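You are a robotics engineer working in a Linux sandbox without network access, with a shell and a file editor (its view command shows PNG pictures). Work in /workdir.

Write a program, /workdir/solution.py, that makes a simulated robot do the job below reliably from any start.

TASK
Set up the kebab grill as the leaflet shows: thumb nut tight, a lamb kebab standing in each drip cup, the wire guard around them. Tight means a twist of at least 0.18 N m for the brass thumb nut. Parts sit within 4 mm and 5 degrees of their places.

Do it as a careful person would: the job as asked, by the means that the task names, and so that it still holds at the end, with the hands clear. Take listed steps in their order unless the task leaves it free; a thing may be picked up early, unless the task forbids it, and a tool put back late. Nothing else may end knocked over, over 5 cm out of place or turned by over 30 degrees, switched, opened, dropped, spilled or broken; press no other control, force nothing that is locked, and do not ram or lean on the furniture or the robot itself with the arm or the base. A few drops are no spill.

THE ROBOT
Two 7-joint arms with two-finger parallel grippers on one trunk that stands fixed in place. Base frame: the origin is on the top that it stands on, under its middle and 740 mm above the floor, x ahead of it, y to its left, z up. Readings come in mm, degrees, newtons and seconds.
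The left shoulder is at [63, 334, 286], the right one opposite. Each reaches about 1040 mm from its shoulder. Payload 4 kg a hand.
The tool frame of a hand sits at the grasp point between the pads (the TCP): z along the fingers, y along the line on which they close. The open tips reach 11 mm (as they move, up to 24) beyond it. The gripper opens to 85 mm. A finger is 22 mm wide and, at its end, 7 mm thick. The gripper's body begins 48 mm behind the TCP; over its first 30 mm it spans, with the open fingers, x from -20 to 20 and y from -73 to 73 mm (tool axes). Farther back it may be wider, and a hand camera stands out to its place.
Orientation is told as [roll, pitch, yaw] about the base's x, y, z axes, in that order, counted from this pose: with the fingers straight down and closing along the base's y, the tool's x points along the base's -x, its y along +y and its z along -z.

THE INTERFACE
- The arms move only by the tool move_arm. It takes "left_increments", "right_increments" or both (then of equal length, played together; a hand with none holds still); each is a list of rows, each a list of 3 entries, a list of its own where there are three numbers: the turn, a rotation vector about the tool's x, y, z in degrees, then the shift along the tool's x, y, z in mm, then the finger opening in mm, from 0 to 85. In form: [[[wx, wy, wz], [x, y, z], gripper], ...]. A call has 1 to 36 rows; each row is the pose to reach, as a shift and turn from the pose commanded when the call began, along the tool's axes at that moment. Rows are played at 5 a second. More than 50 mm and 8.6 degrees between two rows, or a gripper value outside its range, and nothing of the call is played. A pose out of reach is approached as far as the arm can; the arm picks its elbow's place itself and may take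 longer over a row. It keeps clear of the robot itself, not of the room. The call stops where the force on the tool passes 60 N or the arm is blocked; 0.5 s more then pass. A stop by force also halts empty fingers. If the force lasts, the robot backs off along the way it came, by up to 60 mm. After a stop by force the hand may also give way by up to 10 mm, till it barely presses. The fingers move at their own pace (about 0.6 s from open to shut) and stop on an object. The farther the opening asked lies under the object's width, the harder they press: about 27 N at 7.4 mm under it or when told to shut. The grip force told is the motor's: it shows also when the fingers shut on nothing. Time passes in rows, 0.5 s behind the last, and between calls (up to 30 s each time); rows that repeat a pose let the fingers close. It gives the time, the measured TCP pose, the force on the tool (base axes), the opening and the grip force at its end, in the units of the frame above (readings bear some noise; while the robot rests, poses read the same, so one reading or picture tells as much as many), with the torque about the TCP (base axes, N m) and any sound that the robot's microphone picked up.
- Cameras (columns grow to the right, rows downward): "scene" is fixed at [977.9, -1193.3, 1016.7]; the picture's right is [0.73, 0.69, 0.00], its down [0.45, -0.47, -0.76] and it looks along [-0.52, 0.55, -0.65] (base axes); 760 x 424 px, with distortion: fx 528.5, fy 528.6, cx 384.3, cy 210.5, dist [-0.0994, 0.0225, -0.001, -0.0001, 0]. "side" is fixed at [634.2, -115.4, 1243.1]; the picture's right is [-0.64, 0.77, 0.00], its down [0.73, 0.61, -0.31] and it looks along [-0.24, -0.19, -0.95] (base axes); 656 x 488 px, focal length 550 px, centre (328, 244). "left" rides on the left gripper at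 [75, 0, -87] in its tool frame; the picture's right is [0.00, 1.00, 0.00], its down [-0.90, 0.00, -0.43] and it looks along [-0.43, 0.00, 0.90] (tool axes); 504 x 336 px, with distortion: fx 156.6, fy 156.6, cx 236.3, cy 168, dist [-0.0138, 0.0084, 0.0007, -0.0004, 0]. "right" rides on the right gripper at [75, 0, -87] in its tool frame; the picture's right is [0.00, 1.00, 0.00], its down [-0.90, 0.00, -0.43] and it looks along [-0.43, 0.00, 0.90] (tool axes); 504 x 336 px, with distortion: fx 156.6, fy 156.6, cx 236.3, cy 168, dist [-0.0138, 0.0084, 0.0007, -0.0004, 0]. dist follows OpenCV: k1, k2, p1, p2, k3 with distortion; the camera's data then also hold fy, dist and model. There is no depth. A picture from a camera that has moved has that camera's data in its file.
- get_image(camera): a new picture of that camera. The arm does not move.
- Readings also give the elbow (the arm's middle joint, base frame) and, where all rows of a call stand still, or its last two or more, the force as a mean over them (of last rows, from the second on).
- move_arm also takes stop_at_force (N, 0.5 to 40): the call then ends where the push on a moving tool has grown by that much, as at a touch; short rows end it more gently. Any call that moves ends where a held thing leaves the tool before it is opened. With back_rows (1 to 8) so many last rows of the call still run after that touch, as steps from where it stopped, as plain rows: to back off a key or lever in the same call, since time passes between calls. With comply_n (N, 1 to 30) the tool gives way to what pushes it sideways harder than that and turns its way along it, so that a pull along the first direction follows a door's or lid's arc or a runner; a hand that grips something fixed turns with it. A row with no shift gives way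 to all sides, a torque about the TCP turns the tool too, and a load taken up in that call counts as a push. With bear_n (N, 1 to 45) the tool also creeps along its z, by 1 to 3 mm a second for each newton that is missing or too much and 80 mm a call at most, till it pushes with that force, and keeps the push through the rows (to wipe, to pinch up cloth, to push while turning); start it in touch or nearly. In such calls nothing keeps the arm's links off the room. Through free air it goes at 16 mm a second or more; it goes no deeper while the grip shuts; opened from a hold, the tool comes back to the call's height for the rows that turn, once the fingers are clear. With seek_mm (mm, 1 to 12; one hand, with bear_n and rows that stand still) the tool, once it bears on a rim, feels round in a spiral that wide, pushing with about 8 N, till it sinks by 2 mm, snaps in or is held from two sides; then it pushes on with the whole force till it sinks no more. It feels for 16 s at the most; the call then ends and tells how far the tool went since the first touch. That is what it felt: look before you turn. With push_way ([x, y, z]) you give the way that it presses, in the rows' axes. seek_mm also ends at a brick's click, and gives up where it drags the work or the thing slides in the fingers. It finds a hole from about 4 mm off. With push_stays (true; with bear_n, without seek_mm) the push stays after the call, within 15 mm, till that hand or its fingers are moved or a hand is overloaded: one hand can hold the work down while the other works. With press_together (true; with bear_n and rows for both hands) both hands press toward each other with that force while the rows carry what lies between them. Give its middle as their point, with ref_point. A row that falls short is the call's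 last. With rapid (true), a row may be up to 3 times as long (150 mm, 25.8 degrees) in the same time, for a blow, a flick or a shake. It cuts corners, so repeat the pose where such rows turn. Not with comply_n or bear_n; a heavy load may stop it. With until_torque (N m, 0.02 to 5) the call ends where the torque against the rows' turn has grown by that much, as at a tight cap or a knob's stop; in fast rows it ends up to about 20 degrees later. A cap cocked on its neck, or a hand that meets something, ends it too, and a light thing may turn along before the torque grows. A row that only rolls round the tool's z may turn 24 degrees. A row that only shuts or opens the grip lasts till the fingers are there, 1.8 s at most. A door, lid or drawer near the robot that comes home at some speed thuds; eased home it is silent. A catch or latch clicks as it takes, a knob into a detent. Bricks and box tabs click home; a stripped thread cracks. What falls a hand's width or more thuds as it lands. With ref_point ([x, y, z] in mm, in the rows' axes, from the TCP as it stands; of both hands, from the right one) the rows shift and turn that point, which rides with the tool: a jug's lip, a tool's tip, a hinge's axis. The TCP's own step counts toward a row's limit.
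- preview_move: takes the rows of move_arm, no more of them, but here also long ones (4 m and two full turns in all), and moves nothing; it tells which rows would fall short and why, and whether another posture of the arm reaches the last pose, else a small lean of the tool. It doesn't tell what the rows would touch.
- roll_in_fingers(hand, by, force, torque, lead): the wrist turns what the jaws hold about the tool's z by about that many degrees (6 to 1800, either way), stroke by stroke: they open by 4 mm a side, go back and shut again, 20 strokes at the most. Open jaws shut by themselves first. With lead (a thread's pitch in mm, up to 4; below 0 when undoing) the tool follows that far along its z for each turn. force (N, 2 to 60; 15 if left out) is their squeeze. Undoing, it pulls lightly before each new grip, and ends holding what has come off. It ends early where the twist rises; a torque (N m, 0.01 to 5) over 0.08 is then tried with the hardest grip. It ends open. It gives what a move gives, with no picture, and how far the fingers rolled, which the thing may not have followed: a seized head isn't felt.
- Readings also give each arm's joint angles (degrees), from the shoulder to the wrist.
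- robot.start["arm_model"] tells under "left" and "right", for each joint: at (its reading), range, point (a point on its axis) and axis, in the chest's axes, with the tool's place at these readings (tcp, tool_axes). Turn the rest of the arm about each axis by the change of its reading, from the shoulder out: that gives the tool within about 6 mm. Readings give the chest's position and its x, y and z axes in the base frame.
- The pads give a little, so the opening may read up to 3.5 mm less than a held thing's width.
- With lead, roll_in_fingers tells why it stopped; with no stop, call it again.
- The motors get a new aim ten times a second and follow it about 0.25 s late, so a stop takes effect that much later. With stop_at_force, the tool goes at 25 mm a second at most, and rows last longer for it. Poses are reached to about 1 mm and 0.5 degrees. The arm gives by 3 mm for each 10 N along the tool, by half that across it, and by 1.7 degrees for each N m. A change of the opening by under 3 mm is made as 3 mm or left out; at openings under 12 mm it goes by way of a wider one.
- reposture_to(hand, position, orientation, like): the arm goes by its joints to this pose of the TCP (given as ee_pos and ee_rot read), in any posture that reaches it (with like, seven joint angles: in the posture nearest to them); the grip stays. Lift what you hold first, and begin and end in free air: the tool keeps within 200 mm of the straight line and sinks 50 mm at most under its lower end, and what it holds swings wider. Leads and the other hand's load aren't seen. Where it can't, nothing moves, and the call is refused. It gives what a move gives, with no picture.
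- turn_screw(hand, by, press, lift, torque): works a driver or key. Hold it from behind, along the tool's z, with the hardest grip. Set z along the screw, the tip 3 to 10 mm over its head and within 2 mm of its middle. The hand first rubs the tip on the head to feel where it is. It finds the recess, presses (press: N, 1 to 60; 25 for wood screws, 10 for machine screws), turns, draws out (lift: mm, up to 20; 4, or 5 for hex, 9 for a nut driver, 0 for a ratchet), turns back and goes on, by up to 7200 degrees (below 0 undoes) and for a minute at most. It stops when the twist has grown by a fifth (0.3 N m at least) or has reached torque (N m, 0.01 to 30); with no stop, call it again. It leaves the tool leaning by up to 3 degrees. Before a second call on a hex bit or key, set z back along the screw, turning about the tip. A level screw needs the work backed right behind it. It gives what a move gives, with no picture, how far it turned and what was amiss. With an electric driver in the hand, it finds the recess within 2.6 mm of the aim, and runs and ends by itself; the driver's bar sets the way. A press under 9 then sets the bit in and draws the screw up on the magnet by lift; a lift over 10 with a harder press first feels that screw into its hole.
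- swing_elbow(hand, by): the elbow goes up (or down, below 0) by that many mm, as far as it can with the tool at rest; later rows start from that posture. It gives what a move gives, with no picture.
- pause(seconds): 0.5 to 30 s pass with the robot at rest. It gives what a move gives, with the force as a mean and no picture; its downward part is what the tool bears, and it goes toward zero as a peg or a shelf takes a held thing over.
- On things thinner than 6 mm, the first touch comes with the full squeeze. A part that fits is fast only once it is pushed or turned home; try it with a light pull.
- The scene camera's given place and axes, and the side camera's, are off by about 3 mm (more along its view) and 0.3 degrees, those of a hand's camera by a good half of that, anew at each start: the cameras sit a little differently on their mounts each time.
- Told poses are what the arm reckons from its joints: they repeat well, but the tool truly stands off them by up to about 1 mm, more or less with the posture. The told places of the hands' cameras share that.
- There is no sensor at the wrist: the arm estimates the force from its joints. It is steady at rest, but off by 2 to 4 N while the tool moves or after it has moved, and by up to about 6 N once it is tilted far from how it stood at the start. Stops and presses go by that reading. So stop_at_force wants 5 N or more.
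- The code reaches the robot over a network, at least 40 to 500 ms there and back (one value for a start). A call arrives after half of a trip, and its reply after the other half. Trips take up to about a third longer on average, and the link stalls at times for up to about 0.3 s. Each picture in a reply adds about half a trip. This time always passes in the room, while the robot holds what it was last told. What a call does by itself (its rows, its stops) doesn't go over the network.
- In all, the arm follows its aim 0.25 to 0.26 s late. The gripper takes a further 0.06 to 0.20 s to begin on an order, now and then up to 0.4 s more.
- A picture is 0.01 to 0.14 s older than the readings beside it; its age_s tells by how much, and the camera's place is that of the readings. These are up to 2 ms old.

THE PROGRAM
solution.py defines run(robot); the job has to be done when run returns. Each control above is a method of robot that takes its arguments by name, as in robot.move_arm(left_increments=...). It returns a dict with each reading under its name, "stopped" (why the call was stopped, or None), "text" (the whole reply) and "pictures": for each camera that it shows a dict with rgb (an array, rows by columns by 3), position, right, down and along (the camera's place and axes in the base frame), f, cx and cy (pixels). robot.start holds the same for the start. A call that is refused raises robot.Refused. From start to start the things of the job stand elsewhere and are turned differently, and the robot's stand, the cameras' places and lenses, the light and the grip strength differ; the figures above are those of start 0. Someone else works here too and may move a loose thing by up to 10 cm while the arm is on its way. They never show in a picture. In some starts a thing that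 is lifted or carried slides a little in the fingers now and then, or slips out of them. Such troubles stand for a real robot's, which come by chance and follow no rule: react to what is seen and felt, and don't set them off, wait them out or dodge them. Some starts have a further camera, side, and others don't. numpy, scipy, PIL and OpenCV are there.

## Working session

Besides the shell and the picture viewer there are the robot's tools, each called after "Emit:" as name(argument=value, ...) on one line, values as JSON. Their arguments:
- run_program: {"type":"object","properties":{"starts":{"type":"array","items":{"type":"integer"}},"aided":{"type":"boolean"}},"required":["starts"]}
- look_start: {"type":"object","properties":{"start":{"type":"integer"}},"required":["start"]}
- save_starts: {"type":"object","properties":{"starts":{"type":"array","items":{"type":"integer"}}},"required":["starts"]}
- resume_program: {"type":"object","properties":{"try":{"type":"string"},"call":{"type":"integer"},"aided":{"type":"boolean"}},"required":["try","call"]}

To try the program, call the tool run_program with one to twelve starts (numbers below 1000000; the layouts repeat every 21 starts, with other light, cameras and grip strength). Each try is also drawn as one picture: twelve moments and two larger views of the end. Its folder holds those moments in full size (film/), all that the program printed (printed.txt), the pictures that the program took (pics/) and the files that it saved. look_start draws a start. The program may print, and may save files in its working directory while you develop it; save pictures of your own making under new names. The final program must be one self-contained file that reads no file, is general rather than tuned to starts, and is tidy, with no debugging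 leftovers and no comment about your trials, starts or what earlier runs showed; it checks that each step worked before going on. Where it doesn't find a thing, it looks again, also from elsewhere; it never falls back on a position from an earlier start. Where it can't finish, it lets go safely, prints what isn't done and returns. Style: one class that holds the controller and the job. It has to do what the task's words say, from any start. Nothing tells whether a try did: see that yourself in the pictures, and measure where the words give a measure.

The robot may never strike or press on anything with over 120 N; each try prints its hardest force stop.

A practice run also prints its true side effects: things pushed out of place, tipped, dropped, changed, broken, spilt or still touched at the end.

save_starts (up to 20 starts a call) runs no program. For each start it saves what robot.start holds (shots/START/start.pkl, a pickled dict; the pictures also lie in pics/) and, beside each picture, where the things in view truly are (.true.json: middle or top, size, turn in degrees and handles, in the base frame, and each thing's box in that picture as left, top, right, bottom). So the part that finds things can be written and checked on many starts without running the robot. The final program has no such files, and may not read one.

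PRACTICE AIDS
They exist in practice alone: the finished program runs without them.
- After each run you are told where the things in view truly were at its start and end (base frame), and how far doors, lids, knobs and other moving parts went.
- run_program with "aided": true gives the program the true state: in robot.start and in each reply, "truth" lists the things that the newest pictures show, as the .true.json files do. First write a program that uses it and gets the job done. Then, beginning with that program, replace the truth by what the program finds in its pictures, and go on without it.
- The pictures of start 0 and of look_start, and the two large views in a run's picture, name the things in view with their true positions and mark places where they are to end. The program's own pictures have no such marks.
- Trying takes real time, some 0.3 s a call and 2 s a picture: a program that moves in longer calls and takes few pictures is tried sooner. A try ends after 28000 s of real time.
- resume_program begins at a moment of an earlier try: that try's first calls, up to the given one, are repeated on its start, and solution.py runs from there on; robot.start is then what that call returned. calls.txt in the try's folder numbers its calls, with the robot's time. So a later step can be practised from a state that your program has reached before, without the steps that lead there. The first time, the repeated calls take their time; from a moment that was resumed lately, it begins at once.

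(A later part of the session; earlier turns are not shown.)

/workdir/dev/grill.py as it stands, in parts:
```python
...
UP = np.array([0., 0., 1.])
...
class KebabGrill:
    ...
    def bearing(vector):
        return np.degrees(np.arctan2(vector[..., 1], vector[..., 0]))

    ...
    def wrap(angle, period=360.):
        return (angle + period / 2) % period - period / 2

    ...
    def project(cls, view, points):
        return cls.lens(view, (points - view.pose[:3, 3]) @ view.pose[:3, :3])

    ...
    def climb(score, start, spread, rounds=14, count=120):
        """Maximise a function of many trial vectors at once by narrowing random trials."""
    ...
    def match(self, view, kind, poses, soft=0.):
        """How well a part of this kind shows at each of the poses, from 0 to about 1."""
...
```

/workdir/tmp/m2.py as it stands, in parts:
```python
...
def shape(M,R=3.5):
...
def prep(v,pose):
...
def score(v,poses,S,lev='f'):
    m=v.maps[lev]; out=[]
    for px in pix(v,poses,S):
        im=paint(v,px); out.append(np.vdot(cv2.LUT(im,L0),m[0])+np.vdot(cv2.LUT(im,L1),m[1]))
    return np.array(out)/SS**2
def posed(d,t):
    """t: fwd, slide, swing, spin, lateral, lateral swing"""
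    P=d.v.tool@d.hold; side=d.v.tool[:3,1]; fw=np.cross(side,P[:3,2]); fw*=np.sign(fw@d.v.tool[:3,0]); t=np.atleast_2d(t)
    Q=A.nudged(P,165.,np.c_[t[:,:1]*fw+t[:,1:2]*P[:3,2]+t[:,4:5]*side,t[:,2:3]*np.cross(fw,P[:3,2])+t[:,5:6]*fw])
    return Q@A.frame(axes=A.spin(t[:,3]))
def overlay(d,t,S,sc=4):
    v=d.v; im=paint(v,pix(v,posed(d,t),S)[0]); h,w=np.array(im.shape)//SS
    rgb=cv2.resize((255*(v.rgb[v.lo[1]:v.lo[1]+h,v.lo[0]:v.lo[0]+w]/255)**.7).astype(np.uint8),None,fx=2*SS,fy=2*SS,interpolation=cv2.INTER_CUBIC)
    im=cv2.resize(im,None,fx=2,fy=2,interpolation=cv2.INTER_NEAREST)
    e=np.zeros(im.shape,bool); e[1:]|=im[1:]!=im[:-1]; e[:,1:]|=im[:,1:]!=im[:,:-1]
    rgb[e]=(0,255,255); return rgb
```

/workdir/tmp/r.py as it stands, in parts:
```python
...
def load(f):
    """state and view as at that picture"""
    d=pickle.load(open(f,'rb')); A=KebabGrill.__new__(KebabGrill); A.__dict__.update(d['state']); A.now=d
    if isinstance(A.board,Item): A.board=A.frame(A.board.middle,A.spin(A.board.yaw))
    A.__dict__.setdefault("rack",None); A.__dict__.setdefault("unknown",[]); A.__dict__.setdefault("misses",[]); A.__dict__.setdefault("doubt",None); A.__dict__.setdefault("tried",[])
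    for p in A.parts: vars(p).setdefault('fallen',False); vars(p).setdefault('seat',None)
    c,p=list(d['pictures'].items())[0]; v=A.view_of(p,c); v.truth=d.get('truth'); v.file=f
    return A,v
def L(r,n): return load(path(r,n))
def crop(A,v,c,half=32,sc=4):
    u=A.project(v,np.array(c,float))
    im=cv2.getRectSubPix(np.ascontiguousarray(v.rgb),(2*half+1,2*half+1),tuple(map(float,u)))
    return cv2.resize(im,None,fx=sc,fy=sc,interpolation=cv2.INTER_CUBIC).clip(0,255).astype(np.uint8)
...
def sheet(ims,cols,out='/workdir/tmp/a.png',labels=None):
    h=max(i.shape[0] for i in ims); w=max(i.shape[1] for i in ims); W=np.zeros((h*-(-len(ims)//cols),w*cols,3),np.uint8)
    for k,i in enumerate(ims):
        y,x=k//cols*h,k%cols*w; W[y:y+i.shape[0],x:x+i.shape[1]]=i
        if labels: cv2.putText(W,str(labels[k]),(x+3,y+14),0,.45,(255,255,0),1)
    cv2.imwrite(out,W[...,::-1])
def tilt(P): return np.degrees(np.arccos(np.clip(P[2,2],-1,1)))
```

View /workdir/tmp/a.png

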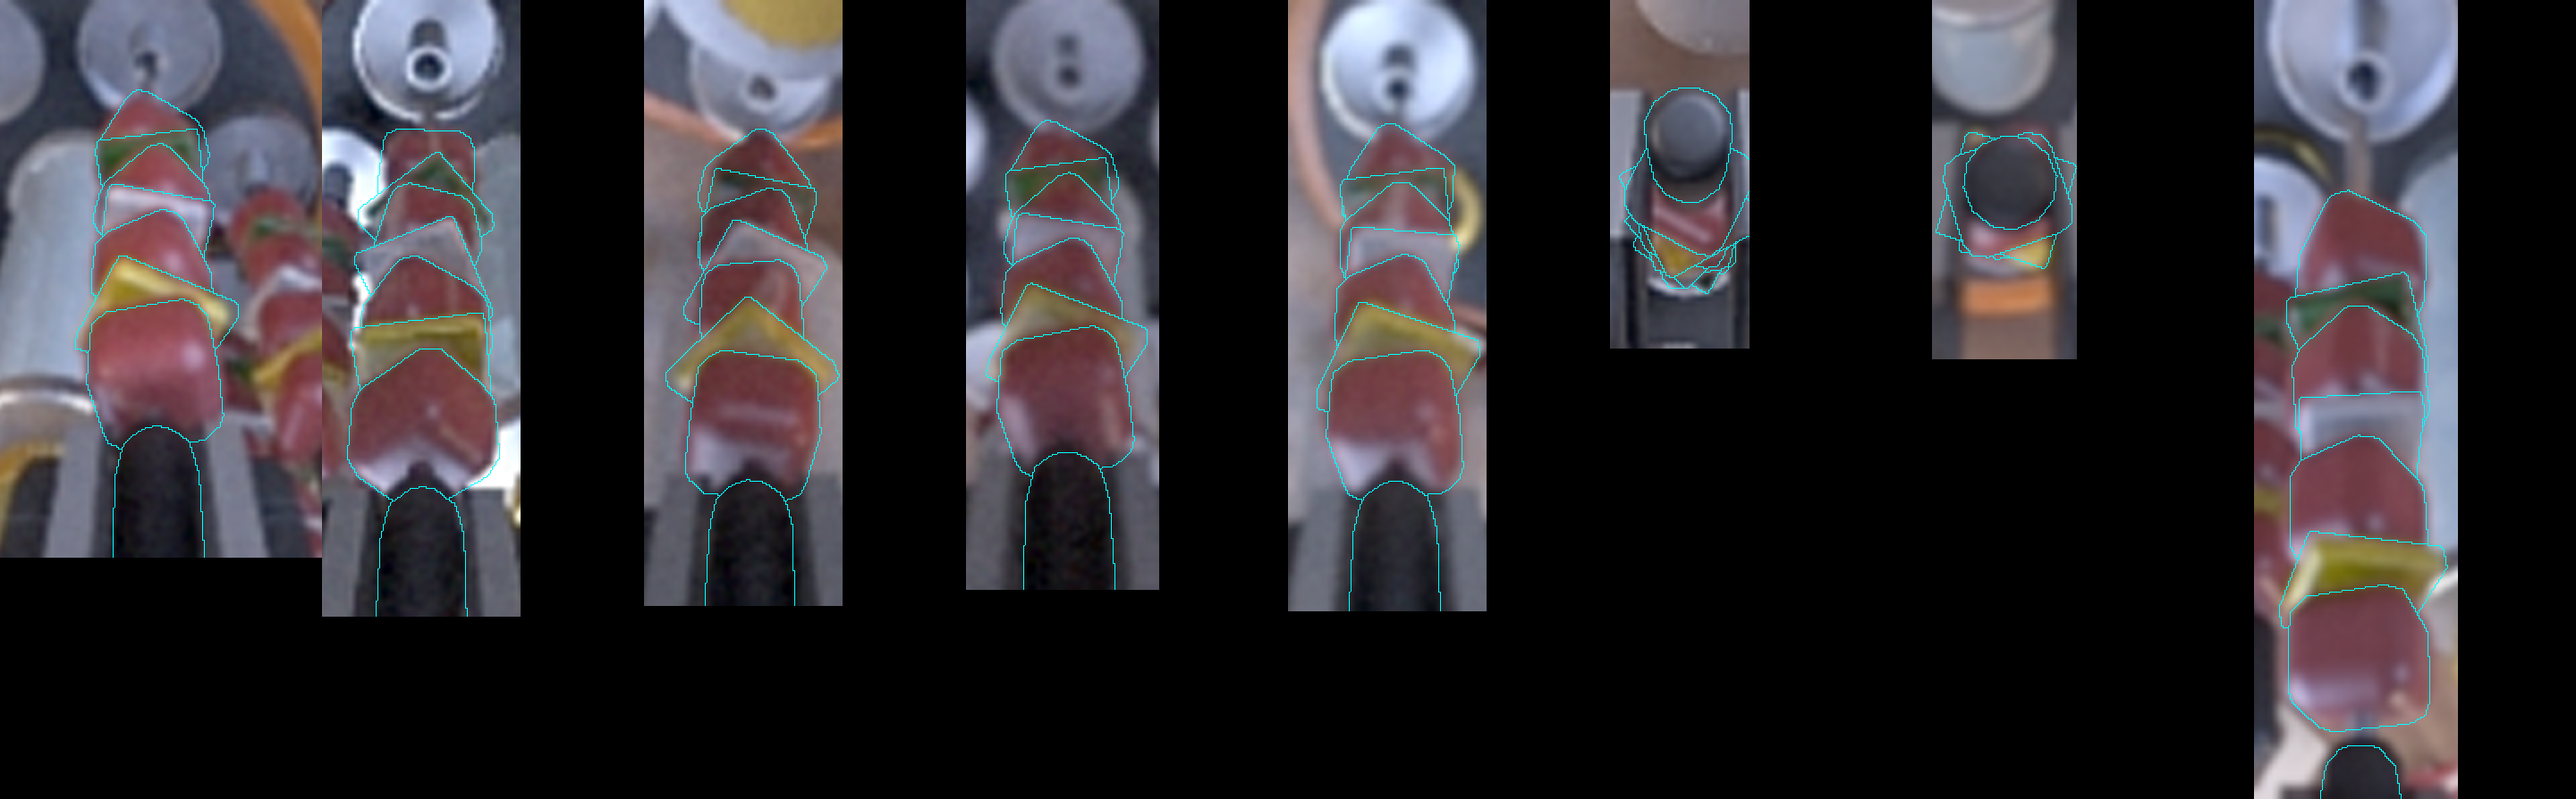

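```bash
cd /workdir/tmp; cat > m5.py <<'E'
from m2 import *
import m2
data=pickle.load(open('held.pkl','rb')); M,R,m2.HZ=pickle.load(open('model2.pkl','rb'))
S=shape(M,R)
def blind(d):
    v=d.v; sp=np.array([3,6,5,1e3,.8,.5])
    def f(lev,soft):
        def g(t):
            P=posed(d,t); return score(v,P,S,lev)/(2.5 if lev=='c' else 1)+6*A.match(v,'kebab',P,soft)-.5*np.log1p(((t/sp)**2)).sum(1)
        return g
    t=np.array([[0,s,w,p,0,0] for s in (-20,-13,-7,0,6) for w in np.arange(-15,16,2.5) for p in (0,22,45,67)],float)
    sc=f('c',1.5)(t); fits=[]
    for i in np.argsort(-sc)[:2]:
        x,_=A.climb(f('c',1.),t[i],[2,3,1.5,15,.3,.2],6,48); fits.append((x,_))
    x=max(fits,key=lambda a:a[1])[0]
    fits=[A.climb(f('f',.5),x+[0,0,0,q,0,0],[.8,1,.5,5,.5,.3],6,40) for q in (0,90,180,270)]
    x=max(fits,key=lambda a:a[1])[0]
    return A.climb(f('f',.5),x,[.5,.6,.3,2,.3,.2],6,48)
res=[]
for d in data[int(sys.argv[1])::2]:
    if d.t is None: continue
    P0=d.v.tool@d.hold; prep(d.v,P0); t0=time.time()
    x,s=blind(d); P=posed(d,x)[0]
    h=d.v.tool[:3,0]*[1,1,0]; h/=np.linalg.norm(h); B=np.array([h,np.cross(UP,h),UP])
    e0,e=(B@(d.t['centre']-(Q@[0,0,90,1])[:3]) for Q in (P0,P))
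    print(d.name,d.kind,'odd%3.0f'%d.grip.tilt if d.grip and d.grip.odd else '      ','before',e0,'after',e,'tipmove',B@(P-P0)[:3,3],'tilt %.1f/%d'%(tilt(P),d.t['tilt']),'spin %4.0f'%A.wrap(A.bearing(P[:3,0])-d.t['yaw']),'s %.1f t %.1f'%(s,time.time()-t0),flush=True)
    del d.v
E
(python m5.py 0 > o1.txt & python m5.py 1 > o2.txt; wait); cat o1.txt o2.txt | sort | grep -c .; cat o1.txt o2.txt | sort | python -c "
import sys,re,numpy as np
E=[]
for l in sys.stdin:
    b,a,t=[np.array(x.split(),float) for x in re.findall(r'\[(.*?)\]',l)]
    E.append(a)
    if np.abs(a).max()>1.8 or np.abs(b).max()>2.5: print(l.rstrip())
E=np.array(E); print(np.median(E,0),1.48*np.median(abs(E-np.median(E,0)),0),E.std(0))
"
```

```text
218
032_11:083 ins        before [ 0.8  0.2 -0.1] after [-0.2  0.5  2.6] tipmove [ 2.  -0.5 -2.7] tilt 1.1/1 spin    1 s 33.5 t 0.5
032_11:087 tip        before [5.9 0.7 0.3] after [0.5 0.7 0.6] tipmove [10.1  0.3 -0.2] tilt 3.0/3 spin   -1 s 29.3 t 0.4
032_11:097 tip        before [ 3.2 -0.2 -0.4] after [ 0.3  1.6 -0.2] tipmove [ 4.6 -1.9 -0.2] tilt 1.2/2 spin    3 s 30.4 t 0.4
032_11:102 tip        before [ 4.1 -0.3 -0.6] after [1.1 0.6 0.2] tipmove [ 6.5 -1.2 -0.8] tilt 2.3/3 spin    0 s 28.5 t 0.4
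032_3:080 tip        before [-5.1  0.5  0.4] after [-2.  -0.   0.5] tipmove [-7.3  1.1 -0. ] tilt 2.8/2 spin    3 s 35.0 t 0.5
032_3:081 ins        before [-0.9  0.8  0.4] after [-1.  -0.4  1.9] tipmove [ 0.4  2.1 -1.5] tilt 0.8/1 spin    1 s 34.5 t 0.4
032_3:090 tip        before [-3.6 -0.5 -0. ] after [-0.4 -1.3  1. ] tipmove [-7.1  0.9 -0.9] tilt 2.5/2 spin   -0 s 24.8 t 0.6
032_3:095 tip        before [-1.7 -0.9  0.3] after [-2.2  0.7 -0.3] tipmove [ 0.7 -1.8  0.6] tilt 0.1/1 spin    3 s 29.5 t 0.5
032_8:090 tip        before [ 2.6 -0.5 -0.6] after [ 0.3 -0.  -0.3] tipmove [ 4.8 -0.8 -0.3] tilt 1.5/2 spin   -1 s 31.3 t 0.4
032_8:105 tip        before [ 2.7 -1.2 -0.4] after [ 0.4 -0.2 -0.3] tipmove [ 4.3 -1.4 -0. ] tilt 1.6/2 spin    3 s 34.6 t 0.4
035_19:128 ins odd-45 before [ 0.9 -0.2  0.7] after [0.8 0.  2.1] tipmove [-0.3 -0.4 -1.5] tilt 0.6/1 spin    1 s 4.9 t 0.3
035_19:129 ins odd-45 before [-3.6 -0.1  1. ] after [-0.  -0.1  0.9] tipmove [-9.1 -0.   0.3] tilt 3.6/3 spin    6 s 4.2 t 0.5
035_19:152 tip        before [-5.  -1.4 -0.4] after [0.1 0.  1.4] tipmove [-11.2  -2.7  -1.6] tilt 4.1/3 spin   -2 s 27.1 t 0.6
035_19:181 tip        before [-4.4 -0.3 -0.3] after [ 2.2 -1.1  1.6] tipmove [-13.4   1.3  -1.6] tilt 4.4/4 spin   -3 s 22.3 t 0.4
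035_19:197 ins odd 30 before [-0.6  0.7 -6.2] after [ 0.6 -1.1  1.2] tipmove [-2.8  1.5 -7.4] tilt 1.0/1 spin   -4 s 32.3 t 0.5
035_19:201 tip        before [-4.  -0.9 -0.2] after [ 2.6 -0.9  1. ] tipmove [-12.   -0.3  -1. ] tilt 3.7/3 spin   -4 s 26.8 t 0.4
035_19:202 ins        before [ 1.6 -0.2 -0. ] after [ 0.7 -1.9  0.7] tipmove [ 2.   1.2 -0.7] tilt 0.7/1 spin   -2 s 23.9 t 0.3
035_19:206 tip        before [ 3.5  1.1 -0.9] after [ 0.9 -0.4 -0. ] tipmove [ 6.5  1.7 -0.8] tilt 2.6/3 spin   -0 s 29.6 t 0.3
035_19:207 ins        before [ 0.5  0.2 -2.4] after [-0.4  0.8  2. ] tipmove [ 1.9 -0.8 -4.4] tilt 0.6/0 spin   -0 s 32.5 t 0.4
035_19:211 tip        before [ 3.1 -0.3 -0.6] after [ 0.1 -0.5  0. ] tipmove [ 5.8  0.1 -0.6] tilt 1.8/2 spin    1 s 27.4 t 0.3
035_19:227 ins odd-45 before [15.5  0.8  2.8] after [3.  0.5 0.8] tipmove [25.3  0.5  2.9] tilt 8.3/11 spin    8 s 6.8 t 0.3
035_19:264 ins odd 38 before [-0.4 -0.1 -1.7] after [ 0.8 -1.9  1.9] tipmove [-2.4  1.9 -3.7] tilt 0.8/1 spin    1 s 35.2 t 0.4
035_19:268 tip        before [ 4.6 -0.1  0.3] after [ 1.2 -0.6  1.5] tipmove [ 6.9  0.6 -1.2] tilt 2.2/2 spin    2 s 28.1 t 0.4
035_5:118 tip        before [-1.6 -1.2 -0.5] after [ 1.9 -1.7  0.9] tipmove [-6.   0.4 -1.3] tilt 1.5/2 spin   -3 s 28.1 t 0.4
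035_5:160 tip        before [ 3.  -0.8 -0.1] after [-0.2 -1.1  0.1] tipmove [ 6.9  0.3 -0.1] tilt 2.4/2 spin    0 s 31.0 t 0.4
035_5:171 ins        before [-0.2  0.6  0.6] after [2.2 0.4 0.1] tipmove [-2.4  0.5  0.5] tilt 0.2/1 spin    1 s 36.9 t 0.4
036_0:073 ins        before [-2.8  0.2 -2.8] after [-0.6  0.8 -1.3] tipmove [-4.1 -1.1 -1.5] tilt 1.4/1 spin   -3 s 23.4 t 0.4
036_0:074 ins        before [-2.7 -0.3 -2.5] after [-0.2 -0.2 -1.6] tipmove [-4.6 -0.2 -0.9] tilt 1.4/1 spin    0 s 23.8 t 0.4
036_0:126 ins odd 45 before [ 1.1 -0.1 -0.2] after [3.5 0.1 1.5] tipmove [-4.4 -0.4 -1.6] tilt 1.4/1 spin   -4 s 38.9 t 0.4
036_0:131 tip        before [ 2.7  0.  -0.4] after [-0.9  0.4  0.1] tipmove [ 8.2 -0.5 -0.4] tilt 3.0/3 spin   -4 s 33.5 t 0.4
036_0:156 ins odd 60 before [-18.4   1.5   3.5] after [3.5 0.3 0.9] tipmove [-47.2   2.    6.2] tilt 16.4/17 spin    1 s 34.9 t 0.5
036_0:157 ins odd 60 before [5.3 0.2 3.5] after [ 2.2 -0.1  1.4] tipmove [6.7 0.3 2.2] tilt 1.9/2 spin    0 s 38.3 t 0.4
036_0:162 tip        before [-4.5 -0.   0.1] after [-1.   0.6  1.2] tipmove [-6.7 -1.3 -1. ] tilt 2.0/2 spin   -5 s 26.0 t 0.4
036_0:189 tip        before [ 4.4  0.  -0.8] after [ 0.4  0.4 -1.4] tipmove [ 7.7 -0.4  0.7] tilt 2.4/3 spin   -1 s 23.6 t 0.4
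036_0:210 tip        before [ 5.1  0.7 -0.6] after [ 0.1  1.8 -0.2] tipmove [ 9.3 -0.8 -0.2] tilt 2.9/3 spin    4 s 23.6 t 0.4
036_0:211 ins        before [10.9  0.8  0. ] after [ 0.2  1.8 -0.2] tipmove [20.  -0.8  0.7] tilt 5.8/6 spin    5 s 26.0 t 0.4
036_12:081 tip        before [ 2.8 -0.7 -0.2] after [ 0.9 -1.  -0.4] tipmove [4.3 0.2 0.2] tilt 1.2/1 spin   -0 s 33.2 t 0.4
036_12:087 tip        before [-4.3 -0.8 -0.4] after [-1.2 -2.1  0.5] tipmove [-7.1  1.2 -0.8] tilt 2.5/2 spin   -0 s 23.8 t 0.4
036_12:099 tip        before [-2.9 -1.3 -0.5] after [-1.4 -2.1 -0.6] tipmove [-3.5  0.8  0.1] tilt 1.0/1 spin   -3 s 27.3 t 0.5
036_12:111 tip        before [0.2 0.1 0.3] after [-2.  -0.4 -1. ] tipmove [3.6 1.2 1.3] tilt 0.9/1 spin    2 s 30.7 t 0.4
036_12:117 tip        before [ 0.9 -1.7  0.1] after [-1.9 -0.9 -0.2] tipmove [ 5.1 -1.2  0.4] tilt 1.4/2 spin    3 s 32.6 t 0.5
036_16:094 tip        before [-3.7 -0.6 -0.4] after [-1.4 -1.2 -0.8] tipmove [-4.4  0.5  0.4] tilt 1.1/1 spin   -1 s 26.3 t 0.6
036_16:100 tip        before [ 3.4 -0.5  0.1] after [1.  0.3 0.2] tipmove [ 4.2 -1.2 -0.1] tilt 1.1/1 spin    1 s 27.6 t 0.4
036_16:106 tip        before [-5.8 -0.3 -0.3] after [-0.9 -1.6  0.5] tipmove [-9.6  0.9 -0.7] tilt 3.0/3 spin   -2 s 23.2 t 0.4
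036_18:094 tip        before [-4.8 -1.1 -0.9] after [-1.5 -0.2  0.2] tipmove [-6.7 -1.6 -1. ] tilt 1.9/2 spin   -4 s 27.2 t 0.4
036_18:116 ins odd 52 before [-0.4  0.7  0.1] after [2.7 0.6 1. ] tipmove [-5.4  0.3 -0.8] tilt 1.6/1 spin    5 s 43.1 t 0.5
036_18:132 ins        before [3.2 0.2 4.1] after [ 0.6  0.8 -0.2] tipmove [ 5.4 -0.7  4.3] tilt 1.8/2 spin   -3 s 31.1 t 0.4
036_18:151 tip        before [ 3.2 -0.   0.1] after [ 0.4  0.8 -0.1] tipmove [ 5.1 -1.4  0.3] tilt 1.5/1 spin    1 s 23.0 t 0.7
036_18:161 tip        before [ 3.4  0.2 -0.6] after [ 0.   0.5 -0.5] tipmove [ 7.1 -0.2 -0. ] tilt 2.5/3 spin    1 s 25.3 t 0.4
036_18:167 tip        before [-0.3  1.4 -0.9] after [ 2.4  1.9 -0.8] tipmove [-6.1 -0.8 -0.1] tilt 2.2/2 spin -137 s 6.4 t 0.4
036_18:168 ins        before [ 3.6  1.6 -0.6] after [-19.9   2.8 -27.2] tipmove [53.3 -1.7 31.7] tilt 19.3/2 spin -158 s 11.7 t 0.5
036_18:169 ins        before [ 4.1 -0.3  1.4] after [-24.8   1.3 -38.3] tipmove [60.8 -1.7 45.7] tilt 21.0/3 spin   64 s 16.8 t 0.4
036_18:200 ins odd-38 before [ 5.9 -1.2 -0.6] after [ 0.8 -1.3  3.6] tipmove [13.7 -0.  -3.8] tilt 5.1/5 spin   -0 s 6.1 t 0.3
036_1:090 tip        before [-2.9 -0.9 -0.1] after [-1.1 -1.1  0.9] tipmove [-4.1  0.1 -1. ] tilt 1.4/2 spin   -0 s 21.8 t 0.4
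036_1:121 ins        before [2.  0.9 0.3] after [0.2 1.1 2. ] tipmove [ 2.9 -0.1 -1.7] tilt 0.8/1 spin    2 s 28.0 t 0.4
036_2:114 tip        before [-1.2 -0.3 -0.1] after [ 2.1 -0.4  1.4] tipmove [-6.  -0.2 -1.5] tilt 1.9/2 spin   -2 s 27.6 t 0.4
036_3:081 tip        before [-4.  -0.2 -0.7] after [-1.3 -0.5  0.8] tipmove [-6.5  0.7 -1.4] tilt 2.5/2 spin    2 s 34.8 t 0.4
036_3:082 ins        before [-0.8  0.3  0.3] after [-0.9 -0.3  2.1] tipmove [ 0.1  1.  -1.8] tilt 0.3/1 spin    2 s 33.5 t 0.4
036_3:093 tip        before [-4.5  0.4  0.1] after [-1.3 -0.3  1. ] tipmove [-7.2  0.8 -0.8] tilt 2.5/2 spin   -0 s 24.9 t 0.4
036_3:105 tip        before [-4.6 -0.1  0. ] after [-1.6 -0.2 -0.2] tipmove [-7.1  0.2  0.3] tilt 2.5/2 spin    1 s 24.9 t 0.4
036_3:106 ins        before [-0.4 -0.1 -0.2] after [-2.1 -0.3  0.3] tipmove [ 2.8  0.3 -0.4] tilt 0.7/1 spin   -1 s 30.4 t 0.4
036_3:113 ins        before [ 0.9 -0.4  3.6] after [-1.2 -0.3  0.4] tipmove [ 4.6 -0.1  3.3] tilt 1.8/3 spin    1 s 35.5 t 0.4
036_3:114 ins        before [1.6 0.4 6.6] after [-1.  -0.1  1.4] tipmove [6.1 0.9 5.3] tilt 2.4/3 spin -179 s 36.6 t 0.4
036_4:072 tip        before [-0.8  0.1 -0.3] after [ 2.  -1.1  1.5] tipmove [-6.2  1.4 -1.8] tilt 2.1/2 spin    0 s 19.2 t 0.6
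036_4:103 tip        before [-2.   0.8  0.5] after [-1.9  0.6  1.4] tipmove [-1.6  0.5 -0.9] tilt 1.0/1 spin    2 s 27.6 t 0.6
036_6:120 tip        before [2.8 0.4 0.1] after [1.2 0.1 1.1] tipmove [ 3.9  0.7 -0.9] tilt 1.7/2 spin    0 s 37.6 t 0.4
036_6:132 tip        before [-2.6  0.7  0.3] after [-1.8  1.1 -0.9] tipmove [-2.5 -0.5  1.2] tilt 1.2/2 spin    4 s 22.8 t 0.4
036_6:133 ins        before [-0.5  1.2 -0.2] after [-0.6  0.1 -2. ] tipmove [-0.4  1.6  1.8] tilt 0.3/1 spin    1 s 24.3 t 0.4
036_6:138 tip        before [ 2.8 -1.4  0.3] after [ 0.6 -0.3  0.1] tipmove [ 3.7 -1.6  0.2] tilt 1.1/2 spin    2 s 35.6 t 0.4
036_7:075 ins        before [ 2.1  0.1 -0.2] after [ 2.1 -0.1  1.6] tipmove [ 0.2  0.3 -1.8] tilt 0.1/0 spin   -1 s 23.5 t 0.5
036_7:092 tip        before [-4.2 -0.6 -0.1] after [-0.2 -0.4  0.7] tipmove [-7.  -0.6 -0.7] tilt 1.9/2 spin   -4 s 27.4 t 0.4
036_7:098 tip        before [ 3.3 -1.3 -0.7] after [ 0.5 -0.5 -0.2] tipmove [ 6.  -1.1 -0.4] tilt 2.1/2 spin    0 s 25.1 t 0.4
036_7:104 tip        before [ 2.8  0.3 -0.1] after [1.3 0.7 0.6] tipmove [ 4.1 -0.6 -0.7] tilt 1.6/2 spin    1 s 29.4 t 0.4
036_8:087 tip        before [-2.6  0.  -0.2] after [-0.9  0.6 -0.3] tipmove [-4.2 -0.9  0.1] tilt 1.6/2 spin   -2 s 20.9 t 0.4
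036_8:105 tip        before [  1.4   0.4 -17.9] after [-0.3 -0.3 -0.6] tipmove [  3.3   1.4 -17.3] tilt 1.1/2 spin    4 s 29.8 t 0.4
036_8:106 ins        before [ -1.4   0.6 -17.6] after [-0.4  0.1 -0.7] tipmove [ -1.2   1.  -16.9] tilt 0.7/1 spin    4 s 29.5 t 0.5
036_8:107 ins        before [ -0.9   0.9 -16.3] after [-0.6  0.9 -1.3] tipmove [  0.2   0.1 -15. ] tilt 0.1/1 spin    2 s 30.4 t 0.4
036_8:108 ins        before [ -1.9  -0.2 -14.4] after [-1.2  0.4 -1.7] tipmove [ -1.2  -0.7 -12.7] tilt 0.1/1 spin    5 s 30.8 t 0.4
036_8:117 tip        before [-5.3 -0.3 -0.3] after [-0.  -0.6  0.4] tipmove [-11.2   0.2  -0.5] tilt 3.8/3 spin   -3 s 22.6 t 0.4
036_8:118 ins        before [-6.  -0.8  0.5] after [-1.  -0.3 -0.3] tipmove [-10.3  -0.9   1. ] tilt 3.6/4 spin   -3 s 22.2 t 0.4
036_8:138 ins odd 60 before [3.6 0.4 1.1] after [0.3 0.3 0.5] tipmove [7.  0.2 0.8] tilt 2.6/3 spin   -3 s 44.6 t 1.0
036_9:093 tip        before [-4.3 -1.5 -0.4] after [-0.8 -0.6  0.5] tipmove [-5.9 -1.8 -0.8] tilt 1.7/2 spin   -4 s 25.1 t 0.4
036_9:121 tip        before [-3.2  0.9 -0.7] after [-0.9 -0.6 -0.5] tipmove [-5.8  2.1 -0.2] tilt 2.0/2 spin    3 s 22.9 t 0.4
036_9:127 tip        before [ 3.2  0.2 -1.1] after [ 1.   1.7 -0.7] tipmove [ 4.  -1.7 -0.4] tilt 1.1/1 spin    1 s 21.2 t 0.4
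036_9:133 tip        before [ 3.2  0.5 -0.4] after [0.3 0.1 0.1] tipmove [ 5.7  0.7 -0.5] tilt 1.7/2 spin    1 s 18.9 t 0.4
036_9:134 ins        before [ 5.7  0.5 -0. ] after [ 0.8 -0.3  0.5] tipmove [10.4  1.4 -0.4] tilt 3.4/3 spin    1 s 30.7 t 0.6
[ 0.   -0.1   0.15] [0.962 0.74  0.814] [2.37972407 0.818947   3.30101547]
```

```bash
cd /workdir/tmp; cat > m6.py <<'E'
import sys,re,numpy as np
np.set_printoptions(precision=2,suppress=True)
rows=sorted(open('o1.txt').readlines()+open('o2.txt').readlines())
T=[];D=[];last=None;O=[];E=[]
for l in rows:
    b,a,t=[np.array(x.split(),float) for x in re.findall(r'\[(.*?)\]',l)]
    if 'odd' in l: O.append(l); continue
    E.append(a)
    if ' ins ' in l and np.abs(b).max()<1.5: T.append(t)
T=np.array(T);E=np.array(E)
print('tip vs hole',len(T),T.mean(0),T.std(0),np.sort(abs(T[:,0]))[-8:])
print('centre',np.median(E,0),1.48*np.median(abs(E-np.median(E,0)),0))
if len(sys.argv)>1: print(''.join(O))
E
python m6.py 1; cat > k7.py <<'E'
from r import *
ims=[];lab=[]
for r,n in [('036_start18',166),('036_start18',167),('036_start18',168),('036_start18',169)]:
    A,v=L(r,n); ims.append(cv2.resize(v.rgb.clip(0,255).astype(np.uint8)[:,130:350],None,fx=2,fy=2,interpolation=cv2.INTER_CUBIC)); lab.append(n)
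sheet(ims,4,labels=lab)
E
python k7.py
```

```text
tip vs hole 69 [ 0.27 -0.02 -0.33] [1.34 1.03 0.82] [2.3 2.4 2.4 2.4 2.6 2.8 3.  3.7]
centre [-0.1  -0.15  0.1 ] [1.04 0.81 0.74]
035_19:128 ins odd-45 before [ 0.9 -0.2  0.7] after [0.8 0.  2.1] tipmove [-0.3 -0.4 -1.5] tilt 0.6/1 spin    1 s 4.9 t 0.3
035_19:129 ins odd-45 before [-3.6 -0.1  1. ] after [-0.  -0.1  0.9] tipmove [-9.1 -0.   0.3] tilt 3.6/3 spin    6 s 4.2 t 0.5
035_19:197 ins odd 30 before [-0.6  0.7 -6.2] after [ 0.6 -1.1  1.2] tipmove [-2.8  1.5 -7.4] tilt 1.0/1 spin   -4 s 32.3 t 0.5
035_19:227 ins odd-45 before [15.5  0.8  2.8] after [3.  0.5 0.8] tipmove [25.3  0.5  2.9] tilt 8.3/11 spin    8 s 6.8 t 0.3
035_19:264 ins odd 38 before [-0.4 -0.1 -1.7] after [ 0.8 -1.9  1.9] tipmove [-2.4  1.9 -3.7] tilt 0.8/1 spin    1 s 35.2 t 0.4
035_5:155 ins odd-38 before [-1.6 -0.9 -2.4] after [ 0.1 -1.5 -0.2] tipmove [-0.9  0.6 -2.1] tilt 0.4/1 spin    7 s 5.9 t 0.3
035_5:156 ins odd-38 before [ 0.1 -0.4 -1.4] after [ 0.2 -1.4  0.8] tipmove [ 3.1  1.  -2.1] tilt 2.1/2 spin  -88 s 6.0 t 0.3
036_0:126 ins odd 45 before [ 1.1 -0.1 -0.2] after [3.5 0.1 1.5] tipmove [-4.4 -0.4 -1.6] tilt 1.4/1 spin   -4 s 38.9 t 0.4
036_0:156 ins odd 60 before [-18.4   1.5   3.5] after [3.5 0.3 0.9] tipmove [-47.2   2.    6.2] tilt 16.4/17 spin    1 s 34.9 t 0.5
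036_0:157 ins odd 60 before [5.3 0.2 3.5] after [ 2.2 -0.1  1.4] tipmove [6.7 0.3 2.2] tilt 1.9/2 spin    0 s 38.3 t 0.4
036_18:116 ins odd 52 before [-0.4  0.7  0.1] after [2.7 0.6 1. ] tipmove [-5.4  0.3 -0.8] tilt 1.6/1 spin    5 s 43.1 t 0.5
036_18:200 ins odd-38 before [ 5.9 -1.2 -0.6] after [ 0.8 -1.3  3.6] tipmove [13.7 -0.  -3.8] tilt 5.1/5 spin   -0 s 6.1 t 0.3
036_8:137 ins odd 60 before [ 1.4  0.4 -0.7] after [0.8 0.  0.7] tipmove [ 1.8  0.8 -1.4] tilt 1.0/1 spin   -3 s 44.3 t 0.5
036_8:138 ins odd 60 before [3.6 0.4 1.1] after [0.3 0.3 0.5] tipmove [7.  0.2 0.8] tilt 2.6/3 spin   -3 s 44.6 t 1.0
```

View /workdir/tmp/a.png

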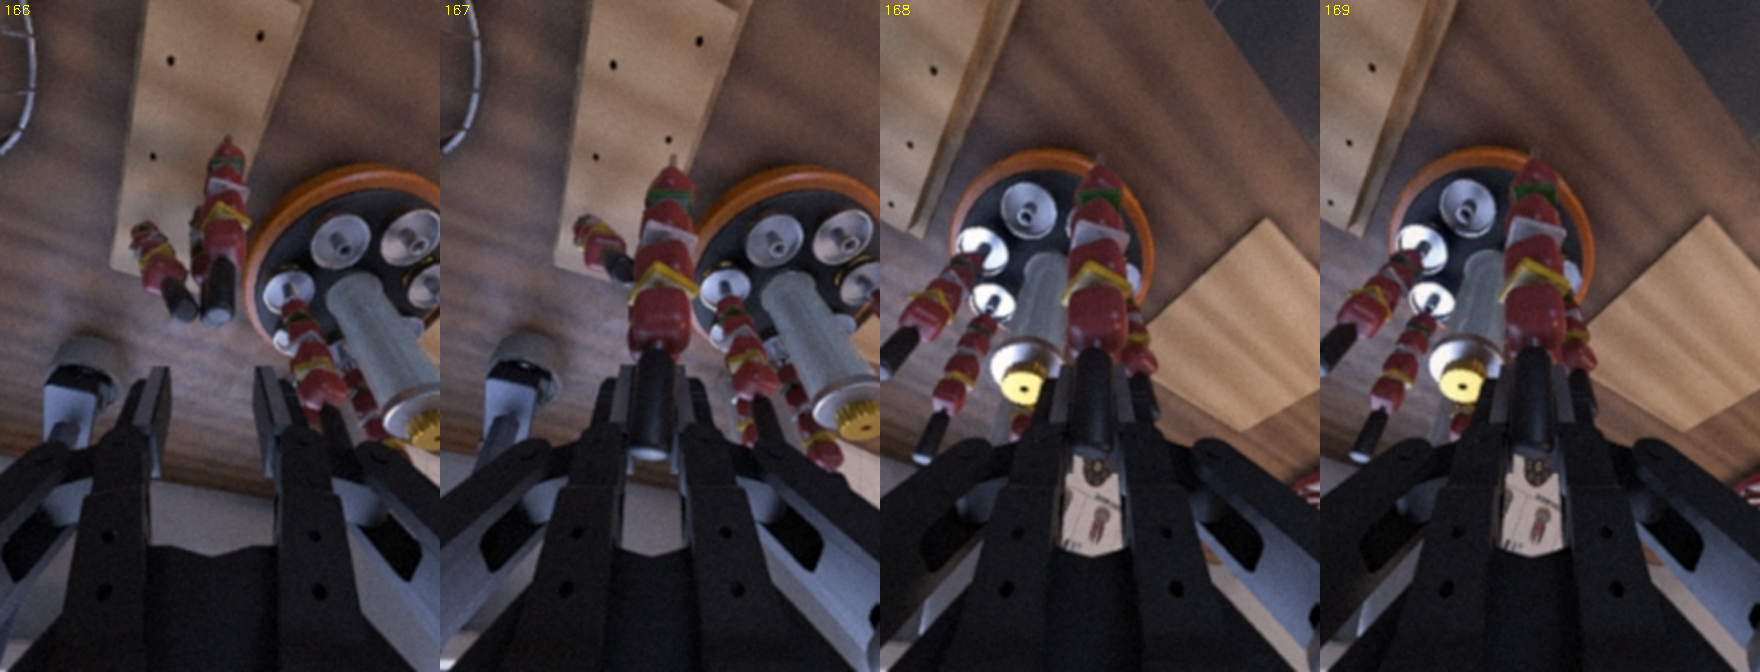

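```bash
cd /workdir/tmp; cat > k7.py <<'E'
from m2 import *
import m2
data=pickle.load(open('held.pkl','rb')); M,R,m2.HZ=pickle.load(open('model2.pkl','rb'))
S=shape(M,R); ims=[]
for d in data:
    if d.name in('036_18:161','036_18:167','036_18:168','036_18:169'):
        P=d.v.tool@d.hold; prep(d.v,P); print(d.name,d.v.camera,d.hold.round(2),d.t,P[:3,3],d.v.gap, (np.linalg.inv(d.v.tool)@d.v.pose).round(2))
        ims.append(overlay(d,np.array([0,0,0,d.t['yaw']-A.bearing(P[:3,0]),0,0.]),S))
sheet(ims,4)
E
python k7.py; grep -n "167\|168" ../runs/036_start18/log.txt | cut -c1-200 | tail
```

```text
036_18:161 left [[  1.    0.   -0.3  43.7]
 [  0.   -1.    0.    0. ]
 [ -0.3  -0.   -1.  168.4]
 [  0.    0.    0.    1. ]] {'name': 'lamb kebab', 'centre': [383.0, -81.0, 174.0], 'size': [27.0, 27.0, 180.0], 'yaw': 90.0, 'tilt': 3, 'foot_top_z': [83.0, 265.0]} [380.1 -82.5  84.6] 13.2 [[  0.   -0.9  -0.4  74.6]
 [  1.    0.    0.    0.7]
 [ -0.   -0.4   0.9 -86.8]
 [  0.    0.    0.    1. ]]
036_18:167 left [[  1.    0.   -0.3  42.3]
 [  0.   -1.    0.    0. ]
 [ -0.3  -0.   -1.  169.5]
 [  0.    0.    0.    1. ]] {'name': 'lamb kebab', 'centre': [267.0, -86.0, 174.0], 'size': [27.0, 27.0, 180.0], 'yaw': -180.0, 'tilt': 2, 'foot_top_z': [84.0, 265.0]} [267.5 -86.6  84.9] 13.2 [[  0.   -0.9  -0.4  74.9]
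 [  1.    0.    0.    0.8]
 [ -0.   -0.4   0.9 -87.1]
 [  0.    0.    0.    1. ]]
036_18:168 left [[  1.    0.   -0.2  35. ]
 [  0.   -1.    0.    0. ]
 [ -0.2  -0.   -1.  171.3]
 [  0.    0.    0.    1. ]] {'name': 'lamb kebab', 'centre': [315.0, -238.0, 192.0], 'size': [27.0, 27.0, 180.0], 'yaw': -162.0, 'tilt': 2, 'foot_top_z': [102.0, 283.0]} [ 313.  -241.3  102.6] 13.2 [[  0.   -0.9  -0.4  73.9]
 [  1.    0.   -0.    0.4]
 [  0.   -0.4   0.9 -87.2]
 [  0.    0.    0.    1. ]]
036_18:169 left [[  1.    0.   -0.2  35. ]
 [  0.   -1.    0.    0. ]
 [ -0.2  -0.   -1.  171.3]
 [  0.    0.    0.    1. ]] {'name': 'lamb kebab', 'centre': [315.0, -241.0, 194.0], 'size': [27.0, 27.0, 180.0], 'yaw': -160.0, 'tilt': 3, 'foot_top_z': [104.0, 285.0]} [ 311.5 -242.7  102.6] 13.2 [[  0.   -0.9  -0.4  74.2]
 [  1.    0.    0.    0.7]
 [  0.   -0.4   0.9 -86.8]
 [  0.    0.    0.    1. ]]
254:[1677|102] tip 161 [ 3.5  6.5 25. ] foot moved [ 7.   0.  -2.1]
255:[1677|102] take ok op 13.2 F [1.9, 0.9, -2.6] stop 
256:[1686|102] hold 162 foot moved [0. 0. 0.] turned [0. 0. 0.] 5
257:[1686|102] track 162 [ 244.4 -241.4    0. ] -2.2 went 1.1 
264:[1734|103] tip 167 [-7.5  1.5 25. ] foot moved [-7.4  0.   1.8]
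266:[1736|103] hold 168 foot moved [0. 0. 0.] turned [0. 0. 0.] 2
267:[1736|103] track 168 [ 245.3 -241.4    0. ] -2.2 went 1.3 
```

View /workdir/tmp/a.png

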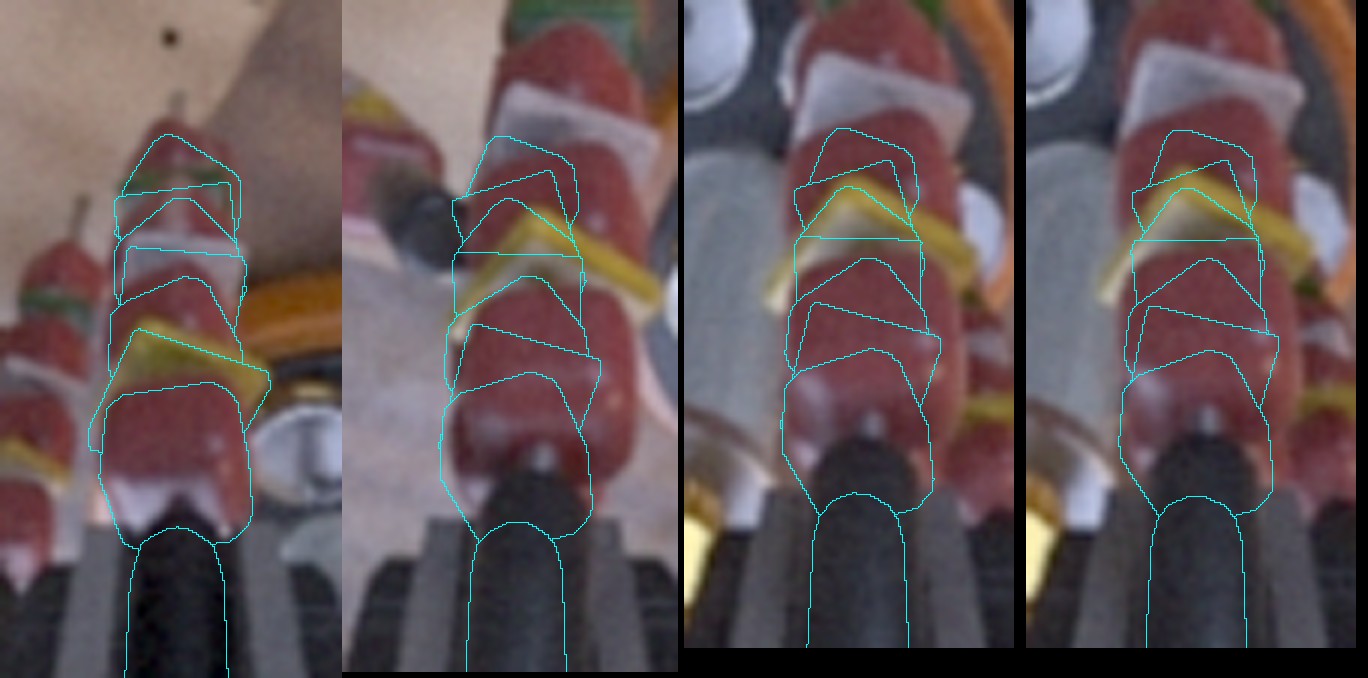

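```bash
cd /workdir/tmp; cat > m5.py <<'E'
from m2 import *
import m2
data=pickle.load(open('held.pkl','rb')); M,R,m2.HZ=pickle.load(open('model2.pkl','rb'))
S=shape(M,R)
W=float(sys.argv[2]) if len(sys.argv)>2 else 6
def blind(d):
    v=d.v; sp=np.array([1.5,1.5,4,1e3,.5,.4])
    def f(lev,soft):
        def g(t):
            P=posed(d,t); return score(v,P,S,lev)/(2.5 if lev=='c' else 1)+W*A.match(v,'kebab',P,soft)-.4*np.log1p(((t/sp)**2)).sum(1)
        return g
    t=np.array([[0,s,w,p,0,0] for s in (-20,-13,-7,0,6) for w in np.arange(-15,16,2.5) for p in (0,22,45,67)],float)
    sc=f('c',1.5)(t); fits=[]
    for i in np.argsort(-sc)[:2]:
        x,_=A.climb(f('c',1.),t[i],[2,3,1.5,15,.3,.2],6,48); fits.append((x,_))
    x=max(fits,key=lambda a:a[1])[0]
    fits=[A.climb(f('f',.5),x+[0,0,0,q,0,0],[1.2,1.5,.7,5,.5,.3],8,80) for q in (0,90,180,270)]
    x=max(fits,key=lambda a:a[1])[0]
    return A.climb(f('f',0.),x,[.8,.8,.4,2,.4,.3],12,100)
res={}
for d in data[int(sys.argv[1])::2]:
    P0=d.v.tool@d.hold; prep(d.v,P0); t0=time.time()
    x,s=blind(d); P=posed(d,x)[0]; res[d.name]=(np.linalg.inv(d.v.tool)@P,s)
    if d.t is None: continue
    h=d.v.tool[:3,0]*[1,1,0]; h/=np.linalg.norm(h); B=np.array([h,np.cross(UP,h),UP])
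    e0,e=(B@(d.t['centre']-(Q@[0,0,90,1])[:3]) for Q in (P0,P))
    print(d.name,d.kind,'odd%3.0f'%d.grip.tilt if d.grip and d.grip.odd else '      ','before',e0,'after',e,'tipmove',B@(P-P0)[:3,3],'tilt %.1f/%d'%(tilt(P),d.t['tilt']),'spin %4.0f'%A.wrap(A.bearing(P[:3,0])-d.t['yaw']),'s %.1f t %.1f'%(s,time.time()-t0),flush=True)
    del d.v
pickle.dump(res,open(f'res{sys.argv[1]}.pkl','wb'))
E
cat > m7.py <<'E'
from m2 import *
data=pickle.load(open('held.pkl','rb')); res={**pickle.load(open('res0.pkl','rb')),**pickle.load(open('res1.pkl','rb'))}
D=[];H=[]
for a,b in zip(data,data[1:]):
    if a.kind=='tip' and b.kind=='ins' and int(a.name[-3:])+1==int(b.name[-3:]):
        p,q=res[a.name][0],res[b.name][0]; D.append((np.linalg.inv(b.hold)@q-np.linalg.inv(b.hold)@p)[:3,3])
        H.append([(np.linalg.inv(b.hold)@x)[:3,3] for x in (p,q)])
D=np.array(D);H=np.array(H); np.set_printoptions(precision=2)
mad=lambda D:(np.median(D,0),1.48*np.median(abs(D-np.median(D,0)),0))
print(len(D),'repeat',*mad(D),'\ntip-pic vs hole',*mad(H[:,0]),'\nins-pic vs hole',*mad(H[:,1]))
ims=[];lab=[]
for d in [d for d in data if d.kind=='tip' and d.name.startswith('036')][::2][:36]:
    d.v.rgb=d.v.rgb.astype(np.float32); P=d.v.tool@res[d.name][0]; c=P[:3,3]; im=crop(A,d.v,c,8,10); u=A.project(d.v,c)
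    cv2.circle(im,(85,85),2,(0,255,0),-1); ims.append(im); lab.append(d.name[4:])
sheet(ims,9,labels=lab)
E
(python m5.py 0 > o1.txt & python m5.py 1 > o2.txt; wait); python m6.py; python m7.py
```

```text
tip vs hole 69 [ 0.26  0.02 -0.18] [1.4  1.05 0.49] [2.4 2.4 2.4 2.5 2.7 2.8 3.1 3.7]
centre [-0.1  -0.15  0.  ] [0.89 0.81 0.59]
108 repeat [0.16 0.02 0.03] [0.86 0.94 0.53] 
tip-pic vs hole [ 0.23  0.21 -0.16] [0.98 1.17 0.26] 
ins-pic vs hole [ 0.43  0.03 -0.15] [1.51 1.19 0.49]
```

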